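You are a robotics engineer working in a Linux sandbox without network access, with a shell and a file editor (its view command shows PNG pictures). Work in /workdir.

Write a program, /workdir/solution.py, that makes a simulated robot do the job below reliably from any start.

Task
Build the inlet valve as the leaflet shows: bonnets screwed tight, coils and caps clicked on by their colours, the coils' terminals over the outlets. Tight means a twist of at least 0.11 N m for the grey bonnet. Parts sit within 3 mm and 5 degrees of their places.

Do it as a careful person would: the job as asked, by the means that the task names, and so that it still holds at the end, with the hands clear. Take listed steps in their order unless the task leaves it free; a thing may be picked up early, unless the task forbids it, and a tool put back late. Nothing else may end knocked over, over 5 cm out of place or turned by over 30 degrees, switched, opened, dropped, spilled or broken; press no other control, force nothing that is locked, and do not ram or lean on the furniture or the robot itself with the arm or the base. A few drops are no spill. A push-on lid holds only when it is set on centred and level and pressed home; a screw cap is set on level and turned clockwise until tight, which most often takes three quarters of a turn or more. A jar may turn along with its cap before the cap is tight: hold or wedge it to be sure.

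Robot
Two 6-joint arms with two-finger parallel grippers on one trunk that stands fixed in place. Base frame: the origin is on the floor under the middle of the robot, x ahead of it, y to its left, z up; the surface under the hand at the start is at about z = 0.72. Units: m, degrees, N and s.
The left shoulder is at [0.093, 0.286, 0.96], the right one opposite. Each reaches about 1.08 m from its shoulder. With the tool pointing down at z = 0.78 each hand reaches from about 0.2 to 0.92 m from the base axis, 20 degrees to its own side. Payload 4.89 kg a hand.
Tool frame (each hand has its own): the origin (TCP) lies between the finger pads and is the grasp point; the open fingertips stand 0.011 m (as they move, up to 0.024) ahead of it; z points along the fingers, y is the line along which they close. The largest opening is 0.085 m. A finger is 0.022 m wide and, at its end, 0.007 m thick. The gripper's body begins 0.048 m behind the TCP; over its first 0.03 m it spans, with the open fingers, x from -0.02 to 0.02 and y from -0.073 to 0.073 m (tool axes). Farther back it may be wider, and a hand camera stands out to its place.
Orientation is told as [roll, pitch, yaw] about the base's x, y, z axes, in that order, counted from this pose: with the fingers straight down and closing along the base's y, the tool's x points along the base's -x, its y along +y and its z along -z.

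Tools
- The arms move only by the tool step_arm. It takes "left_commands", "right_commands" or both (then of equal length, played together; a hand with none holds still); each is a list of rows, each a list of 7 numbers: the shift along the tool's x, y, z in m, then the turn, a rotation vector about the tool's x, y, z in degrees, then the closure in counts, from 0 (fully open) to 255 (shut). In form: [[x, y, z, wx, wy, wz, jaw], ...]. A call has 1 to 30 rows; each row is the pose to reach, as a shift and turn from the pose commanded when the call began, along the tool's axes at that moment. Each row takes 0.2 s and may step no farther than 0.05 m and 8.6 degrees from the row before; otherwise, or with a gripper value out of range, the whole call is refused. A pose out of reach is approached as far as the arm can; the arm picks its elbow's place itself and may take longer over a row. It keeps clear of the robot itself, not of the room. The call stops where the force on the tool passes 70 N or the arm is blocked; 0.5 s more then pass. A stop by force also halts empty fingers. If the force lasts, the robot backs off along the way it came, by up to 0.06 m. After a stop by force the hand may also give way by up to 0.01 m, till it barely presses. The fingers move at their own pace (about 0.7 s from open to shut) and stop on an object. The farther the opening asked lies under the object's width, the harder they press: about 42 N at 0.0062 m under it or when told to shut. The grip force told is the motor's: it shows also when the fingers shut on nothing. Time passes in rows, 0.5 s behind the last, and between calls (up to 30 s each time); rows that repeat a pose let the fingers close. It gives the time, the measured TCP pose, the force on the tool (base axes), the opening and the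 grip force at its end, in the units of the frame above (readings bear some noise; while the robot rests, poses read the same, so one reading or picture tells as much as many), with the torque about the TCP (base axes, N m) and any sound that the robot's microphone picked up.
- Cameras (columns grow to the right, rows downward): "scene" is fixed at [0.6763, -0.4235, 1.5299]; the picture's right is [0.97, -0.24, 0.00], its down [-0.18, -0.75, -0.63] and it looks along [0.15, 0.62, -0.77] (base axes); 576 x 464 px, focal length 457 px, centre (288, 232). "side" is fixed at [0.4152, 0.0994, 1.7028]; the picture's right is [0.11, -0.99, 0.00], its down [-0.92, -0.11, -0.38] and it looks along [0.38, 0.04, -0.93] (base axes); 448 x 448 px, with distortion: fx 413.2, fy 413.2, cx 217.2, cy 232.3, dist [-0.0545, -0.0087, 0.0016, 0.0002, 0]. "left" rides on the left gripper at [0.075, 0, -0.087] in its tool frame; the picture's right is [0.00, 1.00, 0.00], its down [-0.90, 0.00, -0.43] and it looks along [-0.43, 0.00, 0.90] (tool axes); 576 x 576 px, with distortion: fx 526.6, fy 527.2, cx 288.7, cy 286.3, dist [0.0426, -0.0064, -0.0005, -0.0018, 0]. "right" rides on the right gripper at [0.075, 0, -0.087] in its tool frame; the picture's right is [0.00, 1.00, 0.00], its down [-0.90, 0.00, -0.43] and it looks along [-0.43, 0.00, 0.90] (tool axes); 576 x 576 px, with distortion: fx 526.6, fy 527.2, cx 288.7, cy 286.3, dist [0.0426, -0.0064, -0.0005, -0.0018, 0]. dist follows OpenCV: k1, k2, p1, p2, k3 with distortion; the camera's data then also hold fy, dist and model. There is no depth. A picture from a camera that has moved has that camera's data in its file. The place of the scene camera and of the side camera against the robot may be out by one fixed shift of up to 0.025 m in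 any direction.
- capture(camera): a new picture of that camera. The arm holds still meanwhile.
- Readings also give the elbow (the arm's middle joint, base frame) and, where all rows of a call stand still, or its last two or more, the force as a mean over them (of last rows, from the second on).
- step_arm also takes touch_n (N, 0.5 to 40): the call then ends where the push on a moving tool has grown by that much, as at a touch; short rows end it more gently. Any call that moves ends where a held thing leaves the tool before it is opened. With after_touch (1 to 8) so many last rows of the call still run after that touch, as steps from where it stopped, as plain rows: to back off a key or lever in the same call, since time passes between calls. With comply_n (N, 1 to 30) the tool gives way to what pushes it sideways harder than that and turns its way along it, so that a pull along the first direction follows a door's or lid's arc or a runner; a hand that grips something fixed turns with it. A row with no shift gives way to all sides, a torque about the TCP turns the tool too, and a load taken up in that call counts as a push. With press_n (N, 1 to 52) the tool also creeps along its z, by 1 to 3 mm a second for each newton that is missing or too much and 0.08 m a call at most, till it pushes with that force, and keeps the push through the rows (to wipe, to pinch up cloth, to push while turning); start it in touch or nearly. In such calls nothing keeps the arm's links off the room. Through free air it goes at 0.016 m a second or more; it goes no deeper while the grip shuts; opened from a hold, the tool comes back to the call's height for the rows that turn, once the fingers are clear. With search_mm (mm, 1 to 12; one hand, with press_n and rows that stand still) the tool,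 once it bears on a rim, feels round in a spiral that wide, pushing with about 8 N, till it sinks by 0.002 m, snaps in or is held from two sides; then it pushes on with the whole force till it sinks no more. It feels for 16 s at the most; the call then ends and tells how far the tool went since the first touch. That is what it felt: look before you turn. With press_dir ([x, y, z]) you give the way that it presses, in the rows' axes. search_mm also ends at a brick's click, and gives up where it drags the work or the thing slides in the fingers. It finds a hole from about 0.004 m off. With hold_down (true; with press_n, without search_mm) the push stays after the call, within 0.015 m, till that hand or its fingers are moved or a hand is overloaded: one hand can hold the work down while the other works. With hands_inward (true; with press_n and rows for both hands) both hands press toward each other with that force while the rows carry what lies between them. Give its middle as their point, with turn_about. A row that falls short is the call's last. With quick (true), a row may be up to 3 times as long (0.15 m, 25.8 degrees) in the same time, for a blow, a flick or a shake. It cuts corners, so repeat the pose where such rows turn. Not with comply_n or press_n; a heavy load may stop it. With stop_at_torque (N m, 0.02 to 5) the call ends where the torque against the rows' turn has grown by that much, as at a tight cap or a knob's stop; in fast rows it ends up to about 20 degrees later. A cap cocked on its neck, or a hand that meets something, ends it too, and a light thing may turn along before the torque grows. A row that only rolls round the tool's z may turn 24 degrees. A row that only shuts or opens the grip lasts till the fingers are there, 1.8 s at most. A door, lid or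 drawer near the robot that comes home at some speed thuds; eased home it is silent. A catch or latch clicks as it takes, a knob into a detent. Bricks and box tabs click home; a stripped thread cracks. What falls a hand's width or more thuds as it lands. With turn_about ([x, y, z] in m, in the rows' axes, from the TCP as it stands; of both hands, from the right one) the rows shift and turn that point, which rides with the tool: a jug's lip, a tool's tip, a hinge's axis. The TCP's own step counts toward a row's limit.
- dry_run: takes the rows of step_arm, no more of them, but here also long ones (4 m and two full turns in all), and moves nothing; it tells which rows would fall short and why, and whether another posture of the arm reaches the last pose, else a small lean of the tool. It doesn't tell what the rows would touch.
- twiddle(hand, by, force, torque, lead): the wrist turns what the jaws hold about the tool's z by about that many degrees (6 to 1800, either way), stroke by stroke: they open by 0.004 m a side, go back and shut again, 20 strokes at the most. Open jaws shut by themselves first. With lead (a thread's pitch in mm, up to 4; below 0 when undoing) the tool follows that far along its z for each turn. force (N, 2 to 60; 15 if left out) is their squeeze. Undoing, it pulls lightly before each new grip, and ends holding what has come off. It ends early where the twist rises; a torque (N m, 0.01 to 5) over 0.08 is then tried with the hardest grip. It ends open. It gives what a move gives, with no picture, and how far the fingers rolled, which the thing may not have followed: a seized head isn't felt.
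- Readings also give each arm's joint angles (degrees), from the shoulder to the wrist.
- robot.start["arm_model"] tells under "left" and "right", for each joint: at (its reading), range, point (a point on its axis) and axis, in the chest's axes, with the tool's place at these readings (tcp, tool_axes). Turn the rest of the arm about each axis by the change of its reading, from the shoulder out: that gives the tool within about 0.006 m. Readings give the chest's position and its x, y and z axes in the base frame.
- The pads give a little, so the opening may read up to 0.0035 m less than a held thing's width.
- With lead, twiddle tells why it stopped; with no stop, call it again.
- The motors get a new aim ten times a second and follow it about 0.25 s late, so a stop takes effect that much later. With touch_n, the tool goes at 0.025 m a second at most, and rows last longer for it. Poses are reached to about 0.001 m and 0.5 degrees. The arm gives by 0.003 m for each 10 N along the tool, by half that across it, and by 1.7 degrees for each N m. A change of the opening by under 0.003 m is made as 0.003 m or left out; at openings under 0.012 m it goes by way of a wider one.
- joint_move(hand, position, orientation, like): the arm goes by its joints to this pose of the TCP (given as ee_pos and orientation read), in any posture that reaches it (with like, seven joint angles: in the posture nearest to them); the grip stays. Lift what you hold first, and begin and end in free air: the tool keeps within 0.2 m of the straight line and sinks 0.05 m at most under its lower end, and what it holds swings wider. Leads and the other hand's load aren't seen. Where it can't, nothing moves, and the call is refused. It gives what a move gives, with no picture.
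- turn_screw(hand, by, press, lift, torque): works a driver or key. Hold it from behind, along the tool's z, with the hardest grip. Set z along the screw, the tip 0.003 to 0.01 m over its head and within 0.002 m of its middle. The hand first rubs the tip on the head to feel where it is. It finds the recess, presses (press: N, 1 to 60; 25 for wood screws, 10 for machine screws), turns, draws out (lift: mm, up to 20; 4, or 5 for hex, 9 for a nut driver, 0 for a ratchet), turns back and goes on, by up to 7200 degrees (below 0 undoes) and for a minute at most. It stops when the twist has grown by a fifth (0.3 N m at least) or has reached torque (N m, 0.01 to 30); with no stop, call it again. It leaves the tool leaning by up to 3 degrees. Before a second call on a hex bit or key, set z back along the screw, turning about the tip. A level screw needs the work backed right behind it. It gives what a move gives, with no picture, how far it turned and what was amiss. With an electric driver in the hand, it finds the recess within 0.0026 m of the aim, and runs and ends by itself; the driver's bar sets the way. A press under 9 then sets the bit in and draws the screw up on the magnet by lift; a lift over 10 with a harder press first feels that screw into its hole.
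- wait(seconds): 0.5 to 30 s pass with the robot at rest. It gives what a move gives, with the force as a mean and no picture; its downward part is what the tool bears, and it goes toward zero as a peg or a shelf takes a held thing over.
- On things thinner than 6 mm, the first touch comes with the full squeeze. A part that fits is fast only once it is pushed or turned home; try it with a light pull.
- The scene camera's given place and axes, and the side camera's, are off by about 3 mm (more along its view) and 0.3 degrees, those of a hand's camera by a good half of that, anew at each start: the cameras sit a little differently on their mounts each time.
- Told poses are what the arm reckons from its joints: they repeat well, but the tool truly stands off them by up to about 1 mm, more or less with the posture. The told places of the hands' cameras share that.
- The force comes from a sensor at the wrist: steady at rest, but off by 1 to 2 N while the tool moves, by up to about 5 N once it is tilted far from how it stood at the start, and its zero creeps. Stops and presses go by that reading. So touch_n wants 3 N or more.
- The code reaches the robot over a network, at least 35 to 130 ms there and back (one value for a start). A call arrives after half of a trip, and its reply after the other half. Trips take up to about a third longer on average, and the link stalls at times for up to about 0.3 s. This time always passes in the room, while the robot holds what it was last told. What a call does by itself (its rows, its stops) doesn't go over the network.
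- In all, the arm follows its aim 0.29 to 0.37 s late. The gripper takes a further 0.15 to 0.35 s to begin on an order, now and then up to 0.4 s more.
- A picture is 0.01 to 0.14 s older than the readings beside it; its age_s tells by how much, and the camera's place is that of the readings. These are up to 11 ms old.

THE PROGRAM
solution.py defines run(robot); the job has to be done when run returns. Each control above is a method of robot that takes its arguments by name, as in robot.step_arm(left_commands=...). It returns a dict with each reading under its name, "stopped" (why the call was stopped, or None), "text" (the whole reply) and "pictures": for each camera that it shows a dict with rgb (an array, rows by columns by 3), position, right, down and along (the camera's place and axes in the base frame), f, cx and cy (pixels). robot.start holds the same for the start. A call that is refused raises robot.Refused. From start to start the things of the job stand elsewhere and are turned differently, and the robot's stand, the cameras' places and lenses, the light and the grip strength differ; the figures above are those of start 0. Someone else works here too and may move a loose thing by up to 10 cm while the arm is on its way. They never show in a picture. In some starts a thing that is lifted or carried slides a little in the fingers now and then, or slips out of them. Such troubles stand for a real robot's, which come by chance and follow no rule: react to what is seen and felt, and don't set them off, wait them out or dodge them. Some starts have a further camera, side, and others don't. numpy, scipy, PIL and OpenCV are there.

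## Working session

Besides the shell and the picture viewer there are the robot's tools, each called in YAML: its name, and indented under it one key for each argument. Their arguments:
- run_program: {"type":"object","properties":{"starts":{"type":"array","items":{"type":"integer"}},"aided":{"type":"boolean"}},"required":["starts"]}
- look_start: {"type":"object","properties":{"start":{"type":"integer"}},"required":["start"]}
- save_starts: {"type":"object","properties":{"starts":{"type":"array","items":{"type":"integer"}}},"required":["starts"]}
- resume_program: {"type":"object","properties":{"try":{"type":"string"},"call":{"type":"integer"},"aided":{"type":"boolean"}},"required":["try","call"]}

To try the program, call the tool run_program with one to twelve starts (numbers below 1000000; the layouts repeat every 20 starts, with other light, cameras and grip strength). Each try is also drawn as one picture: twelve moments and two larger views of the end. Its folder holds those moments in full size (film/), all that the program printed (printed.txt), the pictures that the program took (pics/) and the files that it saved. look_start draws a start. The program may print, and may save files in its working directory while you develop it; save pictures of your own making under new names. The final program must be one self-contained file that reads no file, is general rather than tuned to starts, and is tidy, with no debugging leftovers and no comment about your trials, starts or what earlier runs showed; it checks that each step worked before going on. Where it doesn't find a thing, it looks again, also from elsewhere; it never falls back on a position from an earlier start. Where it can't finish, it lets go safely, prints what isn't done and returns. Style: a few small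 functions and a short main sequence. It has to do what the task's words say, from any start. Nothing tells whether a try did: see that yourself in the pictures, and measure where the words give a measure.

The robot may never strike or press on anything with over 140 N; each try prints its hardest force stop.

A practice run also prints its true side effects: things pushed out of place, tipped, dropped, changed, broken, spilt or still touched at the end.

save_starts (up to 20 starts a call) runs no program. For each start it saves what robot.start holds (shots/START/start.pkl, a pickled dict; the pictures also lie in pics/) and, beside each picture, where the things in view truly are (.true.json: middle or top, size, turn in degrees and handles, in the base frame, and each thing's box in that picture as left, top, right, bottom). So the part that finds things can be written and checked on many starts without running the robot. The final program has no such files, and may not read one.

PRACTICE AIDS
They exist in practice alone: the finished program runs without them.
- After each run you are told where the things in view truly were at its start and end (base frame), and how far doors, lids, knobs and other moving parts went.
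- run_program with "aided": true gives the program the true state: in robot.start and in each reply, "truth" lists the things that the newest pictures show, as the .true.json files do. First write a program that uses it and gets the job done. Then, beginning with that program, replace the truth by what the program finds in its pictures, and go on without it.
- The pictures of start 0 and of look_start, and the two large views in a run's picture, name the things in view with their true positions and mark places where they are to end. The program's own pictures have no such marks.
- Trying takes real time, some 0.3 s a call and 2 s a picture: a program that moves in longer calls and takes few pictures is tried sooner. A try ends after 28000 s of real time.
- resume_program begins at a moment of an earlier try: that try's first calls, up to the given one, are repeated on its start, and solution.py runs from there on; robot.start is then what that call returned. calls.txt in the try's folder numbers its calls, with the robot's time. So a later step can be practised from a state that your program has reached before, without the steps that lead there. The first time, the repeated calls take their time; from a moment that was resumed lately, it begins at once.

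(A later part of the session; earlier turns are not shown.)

run_program:
  starts: [22,24,25,26,28,30,32,34,35,36,38,39]
  aided: true

```text
start 22: the program ran to its end; ended at 1386 s after 471 calls; force stops 0; side effects: none; picture: runs/009_start22/film.png
truly, at the start (base frame, m): black diaphragm middle [0.703, 0.163, 0.73], turned -90.0 degrees; steel plunger middle [0.705, 0.03, 0.735], turned 60.0 degrees; black diaphragm middle [0.821, 0.28, 0.737], turned -81.0 degrees; steel plunger middle [0.777, 0.369, 0.735], turned -155.0 degrees; black diaphragm middle [0.784, 0.232, 0.737], turned -84.0 degrees; steel plunger middle [0.847, 0.365, 0.735], turned -43.0 degrees; orange inlet strainer middle [0.67, -0.055, 0.733], turned 64.0 degrees; orange inlet strainer middle [0.801, -0.278, 0.741], turned -164.0 degrees; grey bonnet middle [0.942, 0.077, 0.742], turned -40.0 degrees; red coil middle [0.891, -0.282, 0.741], turned -90.0 degrees; grey bonnet middle [0.888, 0.212, 0.754], turned -90.0 degrees; yellow coil middle [0.949, -0.12, 0.741], turned 140.0 degrees; grey bonnet middle [0.916, 0.287, 0.742], turned 149.0 degrees; blue coil middle [0.891, -0.212, 0.741], turned -90.0 degrees; red inlet cap middle [0.806, -0.217, 0.742], turned 154.0 degrees; blue inlet cap middle [0.696, -0.194, 0.736], turned 91.0 degrees
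truly, at the end (base frame, m): black diaphragm middle [0.792, -0.064, 0.765], turned 135.0 degrees; black diaphragm middle [0.791, 0.001, 0.765], turned -169.0 degrees; steel plunger middle [0.792, 0.064, 0.78], turned 69.0 degrees; black diaphragm middle [0.791, 0.064, 0.765], turned 21.0 degrees; steel plunger middle [0.791, 0.001, 0.78], turned 149.0 degrees; orange inlet strainer middle [0.844, 0.032, 0.767], turned -90.0 degrees; orange inlet strainer middle [0.843, -0.032, 0.767], turned 90.0 degrees; grey bonnet middle [0.791, 0.0, 0.782], turned 44.0 degrees; red coil middle [0.784, 0.064, 0.793], turned -90.0 degrees; grey bonnet middle [0.791, 0.064, 0.782], turned 48.0 degrees; yellow coil middle [0.784, 0.0, 0.793], turned -90.0 degrees; grey bonnet middle [0.791, -0.064, 0.782], turned 125.0 degrees; blue coil middle [0.784, -0.064, 0.793], turned -90.0 degrees; red inlet cap middle [0.843, 0.032, 0.772], turned 179.0 degrees; blue inlet cap middle [0.843, -0.032, 0.772], turned 169.0 degrees

start 24: the program ran to its end; ended at 1178 s after 393 calls; force stops 0; side effects: none; picture: runs/009_start24/film.png
truly, at the start (base frame, m): black diaphragm middle [0.613, 0.213, 0.733], turned 47.0 degrees; steel plunger middle [0.658, 0.21, 0.743], turned -28.0 degrees; black diaphragm middle [0.722, 0.348, 0.737], turned -150.0 degrees; steel plunger middle [0.676, 0.423, 0.735], turned -7.0 degrees; black diaphragm middle [0.524, 0.293, 0.729], turned -93.0 degrees; steel plunger middle [0.541, 0.409, 0.735], turned 117.0 degrees; orange inlet strainer middle [0.708, -0.23, 0.741], turned -149.0 degrees; orange inlet strainer middle [0.63, -0.233, 0.741], turned 63.0 degrees; grey bonnet middle [0.854, 0.215, 0.742], turned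 128.0 degrees; red coil middle [0.803, -0.231, 0.741], turned -57.0 degrees; grey bonnet middle [0.788, 0.262, 0.754], turned -90.0 degrees; yellow coil middle [0.864, -0.023, 0.741], turned 11.0 degrees; grey bonnet middle [0.825, 0.417, 0.734], turned 91.0 degrees; blue coil middle [0.791, -0.162, 0.741], turned -90.0 degrees; red inlet cap middle [0.658, -0.183, 0.742], turned -90.0 degrees; blue inlet cap middle [0.636, -0.122, 0.742], turned 29.0 degrees
truly, at the end (base frame, m): black diaphragm middle [0.692, -0.014, 0.765], turned 36.0 degrees; black diaphragm middle [0.691, 0.051, 0.765], turned 76.0 degrees; steel plunger middle [0.692, 0.051, 0.78], turned 99.0 degrees; black diaphragm middle [0.691, 0.115, 0.765], turned 118.0 degrees; steel plunger middle [0.692, -0.013, 0.78], turned -168.0 degrees; orange inlet strainer middle [0.744, 0.019, 0.767], turned 90.0 degrees; orange inlet strainer middle [0.743, 0.083, 0.767], turned -90.0 degrees; grey bonnet middle [0.691, 0.051, 0.782], turned -130.0 degrees; red coil middle [0.684, 0.115, 0.793], turned -90.0 degrees; grey bonnet middle [0.691, 0.115, 0.782], turned 163.0 degrees; yellow coil middle [0.684, 0.051, 0.793], turned -90.0 degrees; grey bonnet middle [0.691, -0.013, 0.782], turned -133.0 degrees; blue coil middle [0.684, -0.013, 0.793], turned -90.0 degrees; red inlet cap middle [0.743, 0.083, 0.772], turned 46.0 degrees; blue inlet cap middle [0.743, 0.019, 0.772], turned -105.0 degrees; yellow t-shirt middle [0.766, -0.432, 0.752], its own corners (two of the hem, then the upper outer ends) [[0.77, -0.511, 0.721], [0.762, -0.439, 0.721], [0.864, -0.383, 0.721], [0.689, -0.487, 0.721]], the middle of its top edge [0.788, -0.348, 0.725], 20% lying open

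start 25: the program ran to its end; ended at 1540 s after 548 calls; force stops 0; side effects: none; picture: runs/009_start25/film.png
truly, at the start (base frame, m): black diaphragm middle [0.674, 0.089, 0.729], turned -179.0 degrees; steel plunger middle [0.814, 0.208, 0.743], turned -90.0 degrees; black diaphragm middle [0.704, 0.448, 0.729], turned 13.0 degrees; steel plunger middle [0.897, 0.418, 0.735], turned -70.0 degrees; black diaphragm middle [0.73, 0.351, 0.737], turned 88.0 degrees; steel plunger middle [0.855, 0.274, 0.743], turned 173.0 degrees; orange inlet strainer middle [0.681, 0.023, 0.733], turned 48.0 degrees; orange inlet strainer middle [0.805, -0.219, 0.741], turned 26.0 degrees; grey bonnet middle [0.959, 0.201, 0.742], turned 149.0 degrees; red coil middle [0.891, -0.232, 0.741], turned -90.0 degrees; grey bonnet middle [0.891, 0.332, 0.742], turned 73.0 degrees; yellow coil middle [0.932, -0.009, 0.741], turned -171.0 degrees; grey bonnet middle [0.79, 0.374, 0.741], turned -4.0 degrees; blue coil middle [0.934, -0.106, 0.741], turned 104.0 degrees; red inlet cap middle [0.741, -0.131, 0.742], turned 159.0 degrees; blue inlet cap middle [0.667, -0.048, 0.734], turned -10.0 degrees
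truly, at the end (base frame, m): black diaphragm middle [0.792, -0.014, 0.765], turned 46.0 degrees; steel plunger middle [0.791, 0.05, 0.78], turned 135.0 degrees; black diaphragm middle [0.792, 0.114, 0.765], turned -137.0 degrees; steel plunger middle [0.792, -0.014, 0.78], turned 19.0 degrees; black diaphragm middle [0.791, 0.05, 0.765], turned -51.0 degrees; steel plunger middle [0.792, 0.114, 0.78], turned 38.0 degrees; orange inlet strainer middle [0.843, 0.082, 0.767], turned -90.0 degrees; orange inlet strainer middle [0.844, 0.018, 0.767], turned -90.0 degrees; grey bonnet middle [0.791, 0.114, 0.782], turned 162.0 degrees; red coil middle [0.784, 0.114, 0.793], turned -90.0 degrees; grey bonnet middle [0.791, 0.05, 0.782], turned -156.0 degrees; yellow coil middle [0.784, 0.05, 0.793], turned -90.0 degrees; grey bonnet middle [0.791, -0.014, 0.782], turned 154.0 degrees; blue coil middle [0.784, -0.014, 0.793], turned -90.0 degrees; red inlet cap middle [0.843, 0.082, 0.772], turned -145.0 degrees; blue inlet cap middle [0.843, 0.018, 0.772], turned -144.0 degrees
red coil: it slipped out
blue coil: it slipped out

start 26: the program ran to its end; ended at 1089 s after 379 calls; force stops 0; side effects: none; picture: runs/009_start26/film.png
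truly, at the start (base frame, m): black diaphragm middle [0.587, 0.08, 0.729], turned -123.0 degrees; steel plunger middle [0.551, 0.001, 0.735], turned -123.0 degrees; black diaphragm middle [0.562, 0.196, 0.729], turned -71.0 degrees; steel plunger middle [0.63, 0.242, 0.743], turned 78.0 degrees; black diaphragm middle [0.717, 0.249, 0.737], turned 150.0 degrees; steel plunger middle [0.742, 0.19, 0.743], turned 102.0 degrees; orange inlet strainer middle [0.581, -0.193, 0.733], turned -73.0 degrees; orange inlet strainer middle [0.749, -0.39, 0.733], turned 154.0 degrees; grey bonnet middle [0.838, 0.114, 0.742], turned -40.0 degrees; red coil middle [0.791, -0.332, 0.741], turned -90.0 degrees; grey bonnet middle [0.799, 0.243, 0.742], turned 39.0 degrees; yellow coil middle [0.855, -0.203, 0.741], turned 26.0 degrees; grey bonnet middle [0.7, 0.309, 0.734], turned -83.0 degrees; blue coil middle [0.791, -0.262, 0.741], turned -90.0 degrees; red inlet cap middle [0.691, -0.275, 0.742], turned -94.0 degrees; blue inlet cap middle [0.64, -0.216, 0.742], turned -7.0 degrees
truly, at the end (base frame, m): black diaphragm middle [0.691, 0.014, 0.765], turned -24.0 degrees; black diaphragm middle [0.691, -0.113, 0.765], turned 152.0 degrees; steel plunger middle [0.691, -0.114, 0.78], turned 169.0 degrees; black diaphragm middle [0.691, -0.05, 0.765], turned -121.0 degrees; steel plunger middle [0.691, -0.05, 0.78], turned -63.0 degrees; orange inlet strainer middle [0.743, -0.018, 0.767], turned -90.0 degrees; orange inlet strainer middle [0.743, -0.082, 0.767], turned 90.0 degrees; grey bonnet middle [0.691, -0.049, 0.782], turned 31.0 degrees; red coil middle [0.684, 0.015, 0.793], turned -90.0 degrees; grey bonnet middle [0.691, -0.113, 0.782], turned -53.0 degrees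; yellow coil middle [0.684, -0.049, 0.793], turned -90.0 degrees; grey bonnet middle [0.691, 0.015, 0.782], turned 40.0 degrees; blue coil middle [0.684, -0.113, 0.793], turned -90.0 degrees; red inlet cap middle [0.743, -0.018, 0.772], turned 41.0 degrees; blue inlet cap middle [0.743, -0.082, 0.772], turned -112.0 degrees; yellow t-shirt middle [0.766, -0.532, 0.752], its own corners (two of the hem, then the upper outer ends) [[0.77, -0.611, 0.721], [0.762, -0.539, 0.721], [0.864, -0.483, 0.721], [0.689, -0.587, 0.721]], the middle of its top edge [0.789, -0.448, 0.725], 20% lying open

start 28: the program ran to its end; ended at 1657 s after 554 calls; force stops 0; side effects: pressed on care bench with the arm or base; picture: runs/009_start28/film.png
truly, at the start (base frame, m): black diaphragm middle [0.69, 0.045, 0.729], turned -68.0 degrees; steel plunger middle [0.787, 0.021, 0.743], turned 5.0 degrees; black diaphragm middle [0.796, 0.248, 0.73], turned 8.0 degrees; steel plunger middle [0.669, 0.114, 0.735], turned 140.0 degrees; black diaphragm middle [0.783, 0.306, 0.729], turned -19.0 degrees; steel plunger middle [0.609, 0.218, 0.735], turned 11.0 degrees; orange inlet strainer middle [0.748, -0.393, 0.741], turned -60.0 degrees; orange inlet strainer middle [0.668, -0.097, 0.733], turned 27.0 degrees; grey bonnet middle [0.947, -0.017, 0.742], turned 177.0 degrees; red coil middle [0.891, -0.382, 0.741], turned -90.0 degrees; grey bonnet middle [0.888, 0.112, 0.754], turned -90.0 degrees; yellow coil middle [0.929, -0.188, 0.741], turned 78.0 degrees; grey bonnet middle [0.854, 0.23, 0.738], turned -177.0 degrees; blue coil middle [0.958, -0.319, 0.741], turned 68.0 degrees; red inlet cap middle [0.709, -0.341, 0.738], turned -95.0 degrees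; blue inlet cap middle [0.771, -0.237, 0.742], turned 26.0 degrees
truly, at the end (base frame, m): black diaphragm middle [0.791, -0.037, 0.765], turned 52.0 degrees; black diaphragm middle [0.791, -0.164, 0.765], turned -147.0 degrees; steel plunger middle [0.792, -0.164, 0.78], turned 141.0 degrees; black diaphragm middle [0.791, -0.101, 0.765], turned -174.0 degrees; steel plunger middle [0.791, -0.037, 0.78], turned 117.0 degrees; orange inlet strainer middle [0.748, -0.393, 0.741], turned -60.0 degrees; orange inlet strainer middle [0.668, -0.097, 0.733], turned 27.0 degrees; grey bonnet middle [0.791, -0.101, 0.782], turned -18.0 degrees; red coil middle [0.891, -0.382, 0.741], turned -90.0 degrees; grey bonnet middle [0.79, -0.037, 0.782], turned 165.0 degrees; yellow coil middle [0.929, -0.188, 0.741], turned 78.0 degrees; grey bonnet middle [0.854, 0.23, 0.738], turned -177.0 degrees; blue coil middle [0.958, -0.319, 0.741], turned 68.0 degrees; red inlet cap middle [0.709, -0.341, 0.738], turned -95.0 degrees; blue inlet cap middle [0.771, -0.237, 0.742], turned 26.0 degrees
black diaphragm: the jaws missed it
black diaphragm: it has moved
grey bonnet: the hand met something
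grey bonnet: the hand met something
grey bonnet: the hand met something
grey bonnet: the hand met something
grey bonnet: the hand met something
grey bonnet: the hand met something
grey bonnet: the hand met something
Stopped: could not fit the grey bonnet. Not fitted: grey bonnet, orange strainer, orange strainer, red cap, blue cap, red coil, yellow coil, blue coil

start 30: the program ran to its end; ended at 1132 s after 404 calls; force stops 0; side effects: none; picture: runs/009_start30/film.png
truly, at the start (base frame, m): black diaphragm middle [0.632, 0.084, 0.729], turned -7.0 degrees; steel plunger middle [0.764, 0.208, 0.743], turned -90.0 degrees; black diaphragm middle [0.592, 0.387, 0.729], turned -96.0 degrees; steel plunger middle [0.728, 0.3, 0.743], turned 165.0 degrees; black diaphragm middle [0.687, 0.371, 0.737], turned -144.0 degrees; steel plunger middle [0.628, 0.292, 0.735], turned 29.0 degrees; orange inlet strainer middle [0.653, -0.248, 0.729], turned -88.0 degrees; orange inlet strainer middle [0.627, -0.073, 0.733], turned -57.0 degrees; grey bonnet middle [0.9, 0.202, 0.742], turned -65.0 degrees; red coil middle [0.841, -0.232, 0.741], turned -90.0 degrees; grey bonnet middle [0.838, 0.262, 0.754], turned -90.0 degrees; yellow coil middle [0.904, -0.074, 0.741], turned 159.0 degrees; grey bonnet middle [0.826, 0.352, 0.742], turned 115.0 degrees; blue coil middle [0.841, -0.162, 0.741], turned -90.0 degrees; red inlet cap middle [0.782, -0.211, 0.742], turned 177.0 degrees; blue inlet cap middle [0.693, -0.102, 0.742], turned -128.0 degrees
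truly, at the end (base frame, m): black diaphragm middle [0.74, 0.051, 0.765], turned 89.0 degrees; steel plunger middle [0.741, -0.014, 0.78], turned 1.0 degrees; black diaphragm middle [0.74, 0.115, 0.765], turned -6.0 degrees; steel plunger middle [0.74, 0.115, 0.78], turned -74.0 degrees; black diaphragm middle [0.741, -0.013, 0.765], turned -63.0 degrees; steel plunger middle [0.741, 0.051, 0.78], turned 134.0 degrees; orange inlet strainer middle [0.792, 0.019, 0.767], turned -89.0 degrees; orange inlet strainer middle [0.792, 0.083, 0.767], turned -89.0 degrees; grey bonnet middle [0.741, -0.014, 0.782], turned -131.0 degrees; red coil middle [0.733, 0.114, 0.793], turned -89.0 degrees; grey bonnet middle [0.74, 0.114, 0.782], turned 49.0 degrees; yellow coil middle [0.733, 0.05, 0.793], turned -89.0 degrees; grey bonnet middle [0.74, 0.05, 0.782], turned -96.0 degrees; blue coil middle [0.734, -0.014, 0.793], turned -90.0 degrees; red inlet cap middle [0.792, 0.083, 0.772], turned 73.0 degrees; blue inlet cap middle [0.792, 0.019, 0.772], turned 128.0 degrees

start 32: the program ran to its end; ended at 1413 s after 460 calls; force stops 0; side effects: none; picture: runs/009_start32/film.png
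truly, at the start (base frame, m): black diaphragm middle [0.663, 0.153, 0.733], turned 32.0 degrees; steel plunger middle [0.606, 0.034, 0.735], turned -5.0 degrees; black diaphragm middle [0.715, 0.371, 0.729], turned 63.0 degrees; steel plunger middle [0.66, 0.201, 0.735], turned 160.0 degrees; black diaphragm middle [0.676, 0.274, 0.737], turned -36.0 degrees; steel plunger middle [0.525, 0.271, 0.735], turned -95.0 degrees; orange inlet strainer middle [0.785, -0.318, 0.741], turned -175.0 degrees; orange inlet strainer middle [0.647, -0.141, 0.729], turned -92.0 degrees; grey bonnet middle [0.899, 0.12, 0.742], turned 53.0 degrees; red coil middle [0.841, -0.282, 0.741], turned -90.0 degrees; grey bonnet middle [0.838, 0.212, 0.754], turned -90.0 degrees; yellow coil middle [0.87, -0.088, 0.741], turned -170.0 degrees; grey bonnet middle [0.839, 0.359, 0.734], turned -106.0 degrees; blue coil middle [0.841, -0.212, 0.741], turned -90.0 degrees; red inlet cap middle [0.714, -0.259, 0.742], turned -177.0 degrees; blue inlet cap middle [0.611, -0.134, 0.734], turned 91.0 degrees
truly, at the end (base frame, m): black diaphragm middle [0.741, -0.063, 0.765], turned 30.0 degrees; black diaphragm middle [0.741, 0.064, 0.765], turned 156.0 degrees; steel plunger middle [0.741, 0.0, 0.78], turned 25.0 degrees; black diaphragm middle [0.741, 0.0, 0.765], turned 54.0 degrees; steel plunger middle [0.74, -0.063, 0.78], turned 4.0 degrees; orange inlet strainer middle [0.768, -0.291, 0.737], turned -120.0 degrees; orange inlet strainer middle [0.647, -0.141, 0.729], turned -92.0 degrees; grey bonnet middle [0.741, -0.064, 0.782], turned -35.0 degrees; red coil middle [0.841, -0.282, 0.741], turned -90.0 degrees; grey bonnet middle [0.741, 0.064, 0.782], turned 51.0 degrees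; yellow coil middle [0.87, -0.088, 0.741], turned -170.0 degrees; grey bonnet middle [0.741, 0.0, 0.782], turned 128.0 degrees; blue coil middle [0.841, -0.212, 0.741], turned -90.0 degrees; red inlet cap middle [0.714, -0.259, 0.742], turned -177.0 degrees; blue inlet cap middle [0.611, -0.134, 0.734], turned 91.0 degrees; yellow t-shirt middle [0.816, -0.482, 0.752], its own corners (two of the hem, then the upper outer ends) [[0.82, -0.561, 0.721], [0.812, -0.489, 0.721], [0.914, -0.433, 0.721], [0.739, -0.537, 0.721]], the middle of its top edge [0.838, -0.398, 0.725], 20% lying open
orange strainer: it slipped out
orange strainer: it has moved
orange strainer: it has moved
orange strainer: it has moved
orange strainer: it has moved
orange strainer: it has moved
orange strainer: it has moved
orange strainer: it has moved
orange strainer: it has moved
orange strainer: it has moved
Stopped: could not fit the orange strainer. Not fitted: orange strainer, orange strainer, red cap, blue cap, red coil, yellow coil, blue coil

start 34: the program ran to its end; ended at 1650 s after 564 calls; force stops 2, the hardest at 600 N; side effects: none; picture: runs/009_start34/film.png
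truly, at the start (base frame, m): black diaphragm middle [0.69, 0.183, 0.729], turned -32.0 degrees; steel plunger middle [0.764, 0.241, 0.743], turned -134.0 degrees; black diaphragm middle [0.848, 0.369, 0.737], turned 142.0 degrees; steel plunger middle [0.612, 0.302, 0.735], turned 2.0 degrees; black diaphragm middle [0.687, 0.449, 0.729], turned 68.0 degrees; steel plunger middle [0.744, 0.347, 0.743], turned -70.0 degrees; orange inlet strainer middle [0.674, 0.037, 0.733], turned 76.0 degrees; orange inlet strainer middle [0.567, -0.083, 0.733], turned -52.0 degrees; grey bonnet middle [0.939, 0.236, 0.742], turned -3.0 degrees; red coil middle [0.891, -0.182, 0.741], turned -90.0 degrees; grey bonnet middle [0.888, 0.312, 0.754], turned -90.0 degrees; yellow coil middle [0.941, 0.057, 0.741], turned 155.0 degrees; grey bonnet middle [0.853, 0.444, 0.738], turned -144.0 degrees; blue coil middle [0.935, -0.115, 0.741], turned -161.0 degrees; red inlet cap middle [0.767, -0.159, 0.742], turned -171.0 degrees; blue inlet cap middle [0.706, -0.055, 0.738], turned 133.0 degrees
truly, at the end (base frame, m): black diaphragm middle [0.791, 0.164, 0.765], turned 103.0 degrees; steel plunger middle [0.792, 0.1, 0.78], turned -28.0 degrees; black diaphragm middle [0.792, 0.036, 0.765], turned -112.0 degrees; steel plunger middle [0.791, 0.164, 0.78], turned 107.0 degrees; black diaphragm middle [0.791, 0.1, 0.765], turned 159.0 degrees; steel plunger middle [0.792, 0.036, 0.78], turned 155.0 degrees; orange inlet strainer middle [0.843, 0.133, 0.767], turned -90.0 degrees; orange inlet strainer middle [0.619, -0.02, 0.734], turned -90.0 degrees; grey bonnet middle [0.791, 0.164, 0.782], turned -98.0 degrees; red coil middle [0.891, -0.182, 0.741], turned -90.0 degrees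; grey bonnet middle [0.791, 0.1, 0.782], turned 48.0 degrees; yellow coil middle [0.941, 0.057, 0.741], turned 155.0 degrees; grey bonnet middle [0.791, 0.036, 0.782], turned -151.0 degrees; blue coil middle [0.935, -0.115, 0.741], turned -161.0 degrees; red inlet cap middle [0.767, -0.159, 0.742], turned -171.0 degrees; blue inlet cap middle [0.705, -0.055, 0.737], turned 132.0 degrees
grey bonnet: the hand met something
grey bonnet: the hand met something
orange strainer: it does not go in
orange strainer: it does not go in
orange strainer: it does not go in
orange strainer: it does not go in
orange strainer: it does not go in
orange strainer: it does not go in
orange strainer: it does not go in
orange strainer: it does not go in
orange strainer: it does not go in
orange strainer: it does not go in
orange strainer: it does not go in
orange strainer: it does not go in
orange strainer: it does not go in
orange strainer: it does not go in
Stopped: could not fit the orange strainer. Not fitted: orange strainer, red cap, blue cap, red coil, yellow coil, blue coil

start 35: the program ran to its end; ended at 1199 s after 427 calls; force stops 0; side effects: none; picture: runs/009_start35/film.png
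truly, at the start (base frame, m): black diaphragm middle [0.689, 0.259, 0.737], turned 167.0 degrees; steel plunger middle [0.619, 0.211, 0.735], turned -32.0 degrees; black diaphragm middle [0.58, 0.317, 0.729], turned -65.0 degrees; steel plunger middle [0.843, 0.439, 0.735], turned -68.0 degrees; black diaphragm middle [0.597, 0.407, 0.729], turned 155.0 degrees; steel plunger middle [0.667, 0.435, 0.735], turned -12.0 degrees; orange inlet strainer middle [0.771, -0.182, 0.741], turned -70.0 degrees; orange inlet strainer middle [0.716, -0.252, 0.733], turned -57.0 degrees; grey bonnet middle [0.893, 0.252, 0.742], turned -28.0 degrees; red coil middle [0.828, -0.234, 0.74], turned -94.0 degrees; grey bonnet middle [0.838, 0.312, 0.754], turned -90.0 degrees; yellow coil middle [0.883, 0.01, 0.741], turned -32.0 degrees; grey bonnet middle [0.748, 0.411, 0.742], turned -64.0 degrees; blue coil middle [0.841, -0.112, 0.741], turned -90.0 degrees; red inlet cap middle [0.676, -0.095, 0.742], turned 70.0 degrees; blue inlet cap middle [0.716, -0.035, 0.742], turned 176.0 degrees
truly, at the end (base frame, m): black diaphragm middle [0.741, 0.037, 0.765], turned 31.0 degrees; steel plunger middle [0.741, 0.101, 0.78], turned -152.0 degrees; black diaphragm middle [0.742, 0.101, 0.765], turned 164.0 degrees; steel plunger middle [0.74, 0.037, 0.78], turned 142.0 degrees; black diaphragm middle [0.742, 0.165, 0.765], turned 25.0 degrees; steel plunger middle [0.741, 0.165, 0.78], turned -161.0 degrees; orange inlet strainer middle [0.793, 0.132, 0.767], turned -90.0 degrees; orange inlet strainer middle [0.793, 0.068, 0.767], turned -91.0 degrees; grey bonnet middle [0.741, 0.037, 0.782], turned -100.0 degrees; red coil middle [0.734, 0.165, 0.793], turned -90.0 degrees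; grey bonnet middle [0.741, 0.101, 0.782], turned 173.0 degrees; yellow coil middle [0.734, 0.101, 0.793], turned -90.0 degrees; grey bonnet middle [0.741, 0.165, 0.782], turned -149.0 degrees; blue coil middle [0.734, 0.037, 0.793], turned -90.0 degrees; red inlet cap middle [0.793, 0.132, 0.772], turned 132.0 degrees; blue inlet cap middle [0.793, 0.068, 0.772], turned 175.0 degrees
grey bonnet: it slipped out

start 36: the program ran to its end; ended at 657 s after 256 calls; force stops 0; side effects: none; picture: runs/009_start36/film.png
truly, at the start (base frame, m): black diaphragm middle [0.664, 0.086, 0.737], turned 28.0 degrees; steel plunger middle [0.613, 0.108, 0.735], turned -152.0 degrees; black diaphragm middle [0.672, 0.182, 0.737], turned -135.0 degrees; steel plunger middle [0.604, 0.224, 0.725], turned -80.0 degrees; black diaphragm middle [0.569, 0.247, 0.729], turned -132.0 degrees; steel plunger middle [0.79, 0.215, 0.743], turned -54.0 degrees; orange inlet strainer middle [0.646, -0.34, 0.741], turned 56.0 degrees; orange inlet strainer middle [0.653, -0.407, 0.733], turned 58.0 degrees; grey bonnet middle [0.854, 0.065, 0.742], turned -81.0 degrees; red coil middle [0.794, -0.389, 0.739], turned -124.0 degrees; grey bonnet middle [0.788, 0.162, 0.754], turned -90.0 degrees; yellow coil middle [0.791, -0.192, 0.741], turned -90.0 degrees; grey bonnet middle [0.737, 0.279, 0.738], turned 26.0 degrees; blue coil middle [0.791, -0.262, 0.741], turned -90.0 degrees; red inlet cap middle [0.646, -0.292, 0.742], turned -96.0 degrees; blue inlet cap middle [0.567, -0.277, 0.734], turned 15.0 degrees
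truly, at the end (base frame, m): black diaphragm middle [0.69, -0.114, 0.765], turned 89.0 degrees; steel plunger middle [0.69, 0.014, 0.78], turned -31.0 degrees; black diaphragm middle [0.69, -0.05, 0.765], turned 90.0 degrees; steel plunger middle [0.559, 0.01, 0.725], turned 0.0 degrees; black diaphragm middle [0.69, 0.014, 0.765], turned -14.0 degrees; steel plunger middle [0.69, -0.051, 0.78], turned 35.0 degrees; orange inlet strainer middle [0.646, -0.34, 0.741], turned 56.0 degrees; orange inlet strainer middle [0.653, -0.407, 0.733], turned 58.0 degrees; grey bonnet middle [0.854, 0.065, 0.742], turned -81.0 degrees; red coil middle [0.794, -0.389, 0.739], turned -124.0 degrees; grey bonnet middle [0.788, 0.162, 0.754], turned -90.0 degrees; yellow coil middle [0.791, -0.192, 0.741], turned -90.0 degrees; grey bonnet middle [0.737, 0.279, 0.738], turned 27.0 degrees; blue coil middle [0.791, -0.262, 0.741], turned -90.0 degrees; red inlet cap middle [0.646, -0.292, 0.742], turned -96.0 degrees; blue inlet cap middle [0.567, -0.277, 0.734], turned 15.0 degrees
steel plunger: no way to take the steel plunger
steel plunger: no way to take the steel plunger
steel plunger: no way to take the steel plunger
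steel plunger: no way to take the steel plunger
steel plunger: no way to take the steel plunger
steel plunger: no way to take the steel plunger
steel plunger: no way to take the steel plunger
steel plunger: no way to take the steel plunger
steel plunger: no way to take the steel plunger
steel plunger: no way to take the steel plunger
Stopped: could not fit the steel plunger. Not fitted: steel plunger, grey bonnet, grey bonnet, grey bonnet, orange strainer, orange strainer, red cap, blue cap, red coil, yellow coil, blue coil

start 38: the program ran to its end; ended at 1170 s after 416 calls; force stops 0; side effects: none; picture: runs/009_start38/film.png
truly, at the start (base frame, m): black diaphragm middle [0.764, 0.133, 0.737], turned 17.0 degrees; steel plunger middle [0.652, 0.128, 0.735], turned -18.0 degrees; black diaphragm middle [0.756, 0.188, 0.737], turned -44.0 degrees; steel plunger middle [0.895, 0.366, 0.735], turned 2.0 degrees; black diaphragm middle [0.669, 0.359, 0.729], turned 130.0 degrees; steel plunger middle [0.737, 0.286, 0.743], turned 99.0 degrees; orange inlet strainer middle [0.695, -0.211, 0.729], turned 84.0 degrees; orange inlet strainer middle [0.597, -0.204, 0.733], turned -111.0 degrees; grey bonnet middle [0.939, 0.083, 0.742], turned 139.0 degrees; red coil middle [0.877, -0.337, 0.74], turned 161.0 degrees; grey bonnet middle [0.888, 0.212, 0.754], turned -90.0 degrees; yellow coil middle [0.891, -0.142, 0.741], turned -90.0 degrees; grey bonnet middle [0.819, 0.307, 0.742], turned -40.0 degrees; blue coil middle [0.958, -0.19, 0.741], turned -112.0 degrees; red inlet cap middle [0.791, -0.273, 0.742], turned 149.0 degrees; blue inlet cap middle [0.758, -0.134, 0.742], turned 69.0 degrees
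truly, at the end (base frame, m): black diaphragm middle [0.791, -0.065, 0.765], turned -122.0 degrees; steel plunger middle [0.792, 0.063, 0.78], turned -153.0 degrees; black diaphragm middle [0.792, 0.063, 0.765], turned -165.0 degrees; steel plunger middle [0.792, -0.001, 0.78], turned -148.0 degrees; black diaphragm middle [0.792, -0.001, 0.765], turned -22.0 degrees; steel plunger middle [0.792, -0.065, 0.78], turned -155.0 degrees; orange inlet strainer middle [0.843, -0.032, 0.767], turned -91.0 degrees; orange inlet strainer middle [0.843, 0.031, 0.767], turned 90.0 degrees; grey bonnet middle [0.791, -0.064, 0.782], turned -179.0 degrees; red coil middle [0.784, 0.064, 0.793], turned -90.0 degrees; grey bonnet middle [0.791, 0.064, 0.782], turned 53.0 degrees; yellow coil middle [0.784, 0.0, 0.793], turned -90.0 degrees; grey bonnet middle [0.791, 0.0, 0.782], turned -168.0 degrees; blue coil middle [0.784, -0.064, 0.793], turned -91.0 degrees; red inlet cap middle [0.843, 0.032, 0.772], turned 44.0 degrees; blue inlet cap middle [0.843, -0.032, 0.772], turned -172.0 degrees

start 39: the program ran to its end; ended at 1209 s after 427 calls; force stops 0; side effects: none; picture: runs/009_start39/film.png
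truly, at the start (base frame, m): black diaphragm middle [0.723, 0.128, 0.737], turned 21.0 degrees; steel plunger middle [0.624, 0.123, 0.735], turned 11.0 degrees; black diaphragm middle [0.551, 0.255, 0.729], turned -67.0 degrees; steel plunger middle [0.751, 0.293, 0.743], turned 137.0 degrees; black diaphragm middle [0.834, 0.383, 0.729], turned -148.0 degrees; steel plunger middle [0.611, 0.214, 0.735], turned 100.0 degrees; orange inlet strainer middle [0.652, -0.294, 0.729], turned -82.0 degrees; orange inlet strainer middle [0.648, 0.015, 0.733], turned 114.0 degrees; grey bonnet middle [0.889, 0.05, 0.742], turned 167.0 degrees; red coil middle [0.819, -0.346, 0.738], turned -77.0 degrees; grey bonnet middle [0.838, 0.212, 0.754], turned -90.0 degrees; yellow coil middle [0.877, -0.123, 0.741], turned 156.0 degrees; grey bonnet middle [0.853, 0.31, 0.742], turned -146.0 degrees; blue coil middle [0.894, -0.209, 0.741], turned 142.0 degrees; red inlet cap middle [0.689, -0.222, 0.742], turned 28.0 degrees; blue inlet cap middle [0.623, -0.083, 0.734], turned 77.0 degrees
truly, at the end (base frame, m): black diaphragm middle [0.741, -0.064, 0.765], turned 72.0 degrees; steel plunger middle [0.742, 0.064, 0.78], turned 130.0 degrees; black diaphragm middle [0.742, 0.064, 0.765], turned 38.0 degrees; steel plunger middle [0.741, 0.0, 0.78], turned -148.0 degrees; black diaphragm middle [0.741, 0.0, 0.765], turned 62.0 degrees; steel plunger middle [0.741, -0.064, 0.78], turned -171.0 degrees; orange inlet strainer middle [0.793, -0.033, 0.767], turned 89.0 degrees; orange inlet strainer middle [0.793, 0.031, 0.767], turned 89.0 degrees; grey bonnet middle [0.741, 0.0, 0.782], turned -138.0 degrees; red coil middle [0.735, 0.064, 0.793], turned -91.0 degrees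; grey bonnet middle [0.742, 0.064, 0.782], turned 47.0 degrees; yellow coil middle [0.734, 0.0, 0.793], turned -91.0 degrees; grey bonnet middle [0.74, -0.064, 0.782], turned 63.0 degrees; blue coil middle [0.733, -0.064, 0.793], turned -91.0 degrees; red inlet cap middle [0.793, 0.032, 0.772], turned -78.0 degrees; blue inlet cap middle [0.793, -0.032, 0.772], turned -44.0 degrees
black diaphragm: the jaws missed it
```

```bash
cd /workdir && cat build.sh && wc -l src/* && cat src/a_*.py src/b_*.py
```

```text
#!/bin/sh
cd /workdir
if [ "$1" = final ]; then cat src/[a-h]_*.py | grep -v '#dbg' > solution.py; else cat src/[a-h]_*.py dev/note.py > solution.py; fi
python3 -c "import ast;ast.parse(open('solution.py').read())"; wc -l solution.py
  146 src/a_geom.py
  126 src/b_models.py
  201 src/c_view.py
  117 src/d_find.py
   97 src/e_arm.py
  122 src/f_plan.py
   86 src/g_look.py
  162 src/h_handle.py
 1057 total
"""Builds the inlet valve: diaphragms, plungers, bonnets, strainers, caps, coils.

Lengths are in mm, angles in degrees, poses are 4 x 4 matrices in the base frame. Things are
found by fitting simple solid models to the hand cameras' pictures. A part that lies, leans or
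is out of reach is first stood up on a free spot; each part is looked at once it is fitted.
"""
from dataclasses import dataclass
from functools import cached_property, lru_cache
from itertools import product

import cv2
import numpy as np
from numpy.linalg import inv, norm
from scipy.spatial.transform import Rotation


# ---------------------------------------------------------------- geometry

def pose(shift=(0, 0, 0), turn=(0, 0, 0)):
    result = np.eye(4)
    result[:3, :3] = Rotation.from_rotvec(turn, degrees=True).as_matrix()
    result[:3, 3] = shift
    return result


def shift(x=0, y=0, z=0):
    return pose((x, y, z))


def turn(x=0, y=0, z=0):
    return pose(turn=(x, y, z))


def turned_about(point, turn):
    return pose(point, turn) @ shift(*-point)


def turn_of(frame):
    return Rotation.from_matrix(frame[..., :3, :3]).as_rotvec(degrees=True)


def tilt_of(frame):
    return np.degrees(np.arccos(np.clip(frame[..., 2, 2], -1, 1)))


def heading(frame):
    return np.degrees(np.arctan2(frame[1, 0] - frame[0, 1], frame[0, 0] + frame[1, 1]))


def apply(frame, points):
    return np.asarray(points) @ frame[:3, :3].T + frame[:3, 3]


def unit(vectors):
    return vectors / np.maximum(norm(vectors, axis=-1, keepdims=True), 1e-9)


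def grid(xs, ys, zs=(0,)):
    return np.stack(np.meshgrid(xs, ys, zs), -1).reshape(-1, 3).astype(float)


def box(hx, hy, z0, z1, x=0, y=0, tinted=True):
    return x, y, (z0 + z1) / 2, hx, hy, (z1 - z0) / 2, False, tinted


def drum(r, z0, z1, x=0, y=0, tinted=True):
    return x, y, (z0 + z1) / 2, r, r, (z1 - z0) / 2, True, tinted


def ring(r, z, x=0, y=0):
    return drum(r, z, z, x, y)


class Shape:
    """A union of upright boxes and drums. Those without height are only marks on a face."""

    def __init__(self, *solids, step=2.5, hidden_by=None):
        table = np.array(solids, float)
        self.step, self.hidden_by = step, hidden_by or self
        self.mid, self.half = table[:, :3], table[:, 3:6]
        self.round, self.tinted = table[:, 6] > 0, table[:, 7] > 0
        self.height = (self.mid + self.half)[:, 2].max()
        self.centre = np.array([0, 0, self.height / 2])

    def ticks(self, half):
        count = int(np.ceil(2 * half / self.step))
        return (2 * np.arange(count)[:, None] + 1 - count) * half / max(count, 1)

    @cached_property
    def creases(self):
        """Points along all sharp edges, each followed by its edge's direction."""
        found = []
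        for mid, half, is_round in zip(self.mid, self.half, self.round):
            if is_round:
                a = np.linspace(0, 2 * np.pi, max(16, int(6 * half[0] / self.step)), endpoint=False)
                out, along = np.c_[np.cos(a), np.sin(a), 0 * a], np.c_[-np.sin(a), np.cos(a), 0 * a]
                found += [np.c_[mid + (0, 0, z) + half[0] * out, along] for z in {-half[2], half[2]}]
                continue
            for along in np.eye(3):
                ticks = self.ticks(half @ along)
                for corner in np.unique(grid(*[(-1, 1)] * 3) * half * (1 - along), axis=0):
                    found.append(np.c_[mid + corner + ticks * along, 0 * ticks + along])
        return np.vstack(found)

    @cached_property
    def radius(self):
        return norm(self.creases[:, :3] - self.centre, axis=1).max()

    def resting(self, turned):
        """Its pose when it rests on the level z = 0, turned so, with its middle over the origin."""
        frame = turned @ shift(*-self.centre)
        return shift(z=-apply(frame, self.creases[:, :3])[:, 2].min()) @ frame

    def edges(self, eye):
        """The creases and the drums' flanks that are in sight from a point."""
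        found, up = [self.creases], np.array([0, 0, 1])
        for mid, half in zip(self.mid[self.round], self.half[self.round]):
            x, y, _ = eye - mid
            spread, ticks = np.arccos(half[0] / max(np.hypot(x, y), half[0])), self.ticks(half[2])
            ticks = ticks[::int(norm(eye - mid) / max(np.hypot(x, y), 1) / 2) + 1]
            for a in np.arctan2(y, x) + np.array([-spread, spread]):
                flank = mid + half[0] * np.array([np.cos(a), np.sin(a), 0])
                found.append(np.c_[flank + ticks * up, 0 * ticks + up])
        found = np.vstack(found)
        return found[self.hidden_by.cast(eye, found[:, :3]).min(0) >= 1]

    def cast(self, eye, points):
        """For each solid: the share of the way from the eye to each point at which it is met."""
        start, half = (eye - self.mid).T[..., None], self.half.T[..., None] - 0.25
        way = (points - eye).T[:, None] + 1e-9
        near, far = (-start / way - half / abs(way)).max(0), (-start / way + half / abs(way)).min(0)
        a, b = (way[:2] ** 2).sum(0), (way * start)[:2].sum(0)
        root = np.sqrt(np.maximum(b * b - a * ((start[:2] ** 2).sum(0) - half[0] ** 2), 0))
        root[~self.round] = np.inf
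        near, far = np.maximum(near, (-b - root) / a), np.minimum(far, (-b + root) / a)
        return np.where((near < far) & (far > 0), near, np.inf)

    def distance(self, points):
        """How far points are outside the shape (inside: below 0)."""
        nearest = np.inf
        for mid, half, is_round in zip(self.mid, self.half, self.round):
            if half[2] > 0:
                x, y, z = (abs(points[..., i] - mid[i]) for i in range(3))
                side = np.hypot(x, y) - half[0] if is_round else np.maximum(x - half[0], y - half[1])
                nearest = np.minimum(nearest, np.maximum(side, z - half[2]))
        return nearest


# ---------------------------------------------------------------- the things

# The valve's frame: its origin is on the table under the middle seat, the outlets point to -x.
TABLE_Z, MAT_TOP, BLOCK_TOP = 720, 7.7, 35.5
SEATS = {'red': (0, 64), 'yellow': (0, 0), 'blue': (0, -64)}
INLETS = {'red': (52, 32), 'blue': (52, -32)}
VALVE = Shape(
    box(19.6, 86, 10.5, BLOCK_TOP, tinted=False), box(18, 48, 10.5, 28, 38, tinted=False),
    *[drum(16, BLOCK_TOP, 43.5, *at, tinted=False) for at in SEATS.values()],
    *[box(9, 6, 15, 27, -28, y, tinted=False) for _, y in SEATS.values()],
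    *[drum(16, 10.5, 38, *at) for at in INLETS.values()],
    *[drum(13.4, 38, 47.6, *at, tinted=False) for at in INLETS.values()])
VALVE_MARKS = Shape(
    *[box(7.4, 22, 10.6, 10.6, -46.4, y) for _, y in SEATS.values()],
    *[ring(6.9, 10.6, 52, y) for y in (-66, 66)],
    *[ring(r, z, *at) for at in SEATS.values() for r, z in ((2.8, 35.7), (16, 43.5))],
    *[ring(r, z, *at) for at in INLETS.values() for r, z in ((9.85, 46.4), (13.4, 47.6))],
    hidden_by=VALVE)
MAT = box(158, 327, 0, MAT_TOP, 88)
FIXTURE = Shape(
    MAT, box(62.5, 100, 8, 10.5, 9), *[box(62.5, 4, 10.5, 17, 9, y) for y in (-96, 96)],
    *[box(6, 18, 8, 15, x) for x in (-61, 79)], *[box(25, 6, 8, 15, 9, y) for y in (-107, 107)],
    *[drum(10, 8, 19, 24, y) for y in (158, 208, 258)])
TABLE = Shape(box(395, 620, -40, 0, 70))
RAG_AND_LEAFLET = Shape(
    drum(98, 0, 22, 90, -485), drum(70, 0, 38, 90, -490),
    *[box(60, 220, 0, 70 + 66 * i, 322 + 44 * i) for i in range(4)])
STAGING = grid(range(-250, -100, 40), range(-300, 301, 60))


@dataclass(eq=False)
class Kind:
    name: str
    shape: Shape
    lying: float            # how far it is tipped when it lies on its side
    period: int             # the turn about its axis after which it looks alike; 0 if round
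    holds: list             # (height, width, turn) at which the pads can take it; the first fits it
    seat: float             # the height of its foot once fitted
    entry: float            # the height at which its foot first meets what it goes in or on
    push: float             # N to seat it with
    catch: float = 0        # how far above its seat it rests on its catch or thread
    squeeze: float = 10     # the jaws are driven this far under its width


DIAPHRAGM = Kind(
    'diaphragm', Shape(drum(12, 1, 4), drum(10.8, 0, 1), drum(8.5, 4, 19), ring(6.3, 19), step=2),
    105, 0, [(16, 17, 0), (12, 17, 0)], seat=BLOCK_TOP, entry=43.5, push=4, squeeze=4.5)
PLUNGER = Kind(
    'plunger', Shape(drum(5, 1.2, 28.8), drum(3.8, 0, 30), step=1.5),
    90, 0, [(24, 10, 0), (18, 10, 0)], seat=45, entry=54.5, push=6)
BONNET = Kind(
    'bonnet', Shape(drum(19.2, 0, 11), drum(12.7, 11, 23), drum(8.2, 23, 50.5), drum(6.7, 50.5, 52),
                    ring(17.5, 0)),
    105, 0, [(40, 16.4, 0), (45, 16.4, 0), (6, 38, 0)], seat=BLOCK_TOP, entry=75, push=8, catch=6.5)
STRAINER = Kind(
    'strainer', Shape(drum(9.4, 0.5, 9, tinted=False), drum(9.5, 9, 13), box(2, 6.5, 13, 27), step=1.8),
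    90, 180, [(22, 4, 90), *[(*hold, spin) for hold in ((22, 13.5), (8, 19)) for spin in range(0, 180, 15)]],
    seat=34, entry=47.6, push=12)
CAP = Kind(
    'cap', Shape(drum(16.7, 0, 27), ring(14.3, 0)),
    90, 0, [(20, 33.3, 0), (13, 33.3, 0)], seat=38, entry=61, push=12, catch=3)
COIL = Kind(
    'coil', Shape(box(17, 18, 0, 27), ring(8.7, 27), ring(9.5, 0), box(11, 18.8, 0.5, 26.5, tinted=False),
                  box(3, 10, 8, 21.5, -20, tinted=False),
                  *[box(4, 0.5, 12.5, 18.5, -27, y, tinted=False) for y in (-5, 5)], step=3),
    90, 360, [(19, 37.6, 0), (12, 37.6, 0)], seat=58.5, entry=87.5, push=12, catch=3)


@dataclass(eq=False)
class Part:
    kind: Kind
    colour: str
    pose: np.ndarray
    score: float = 0

    @property
    def middle(self):
        return apply(self.pose, self.kind.shape.centre)

    @property
    def name(self):
        return f'{self.colour} {self.kind.name}'


LEAFLET = [Part(kind, colour or own_colour, shift(*at, kind.seat))
           for kind, colour, places in [(DIAPHRAGM, 'black', SEATS), (PLUNGER, 'steel', SEATS),
                                        (BONNET, 'grey', SEATS), (STRAINER, 'orange', INLETS),
                                        (CAP, None, INLETS), (COIL, None, SEATS)]
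           for own_colour, at in places.items()]

# The hand, in the tool's frame.
DOWN = turn(y=180)
EYE = np.array([75, 0, -87, 1])
PARKED_HAND = Shape(drum(130, -150, 30), drum(240, -450, -150))
WIDE_OPEN = 85
TRAVEL_Z = TABLE_Z + 160


def lean_of(tools):
    return 180 - tilt_of(tools)


def tip_depth(opening):
    return np.interp(opening, [18, 32, 45, 65, 85], [24.1, 23.3, 21.6, 17.6, 11])


@lru_cache
def fingers(opening):
    tip, inner = tip_depth(opening), opening / 2
    steps = [(11, 7, 0, 6), (11, 13, 6, 36), (16, 34, 36, 62), (19, 66 - inner, 50, 110)]
    return Shape(*[box(hx, thick / 2, tip - end, tip - begin, y=side * (inner + thick / 2))
                   for hx, thick, begin, end in steps for side in (-1, 1)])


@lru_cache
def hand_balls(opening):
    """Balls (x, y, z, radius) that cover the hand; on the fingers they are mere points."""
    tip, inner = tip_depth(opening), opening / 2
    balls = [(x, inner + y, tip - back, 0) for x in (-11, -4, 4, 11) for back in (0, 6, 14, 22, 30)
             for y in (0, 13 if back else 7)]
    balls += [(0, inner + 8, tip - 46, 18), (0, inner + 24, tip - 54, 19), (0, 54, -70, 26)]
    balls += [(x, -y, z, radius) for x, y, z, radius in balls]
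    balls += [(81, 0, -100, 25), (-44, 10, -96, 21), (-44, -10, -96, 21)]
    return np.array(balls + [(0, 0, z, 48) for z in (-95, -150, -210, -275)], float)
```

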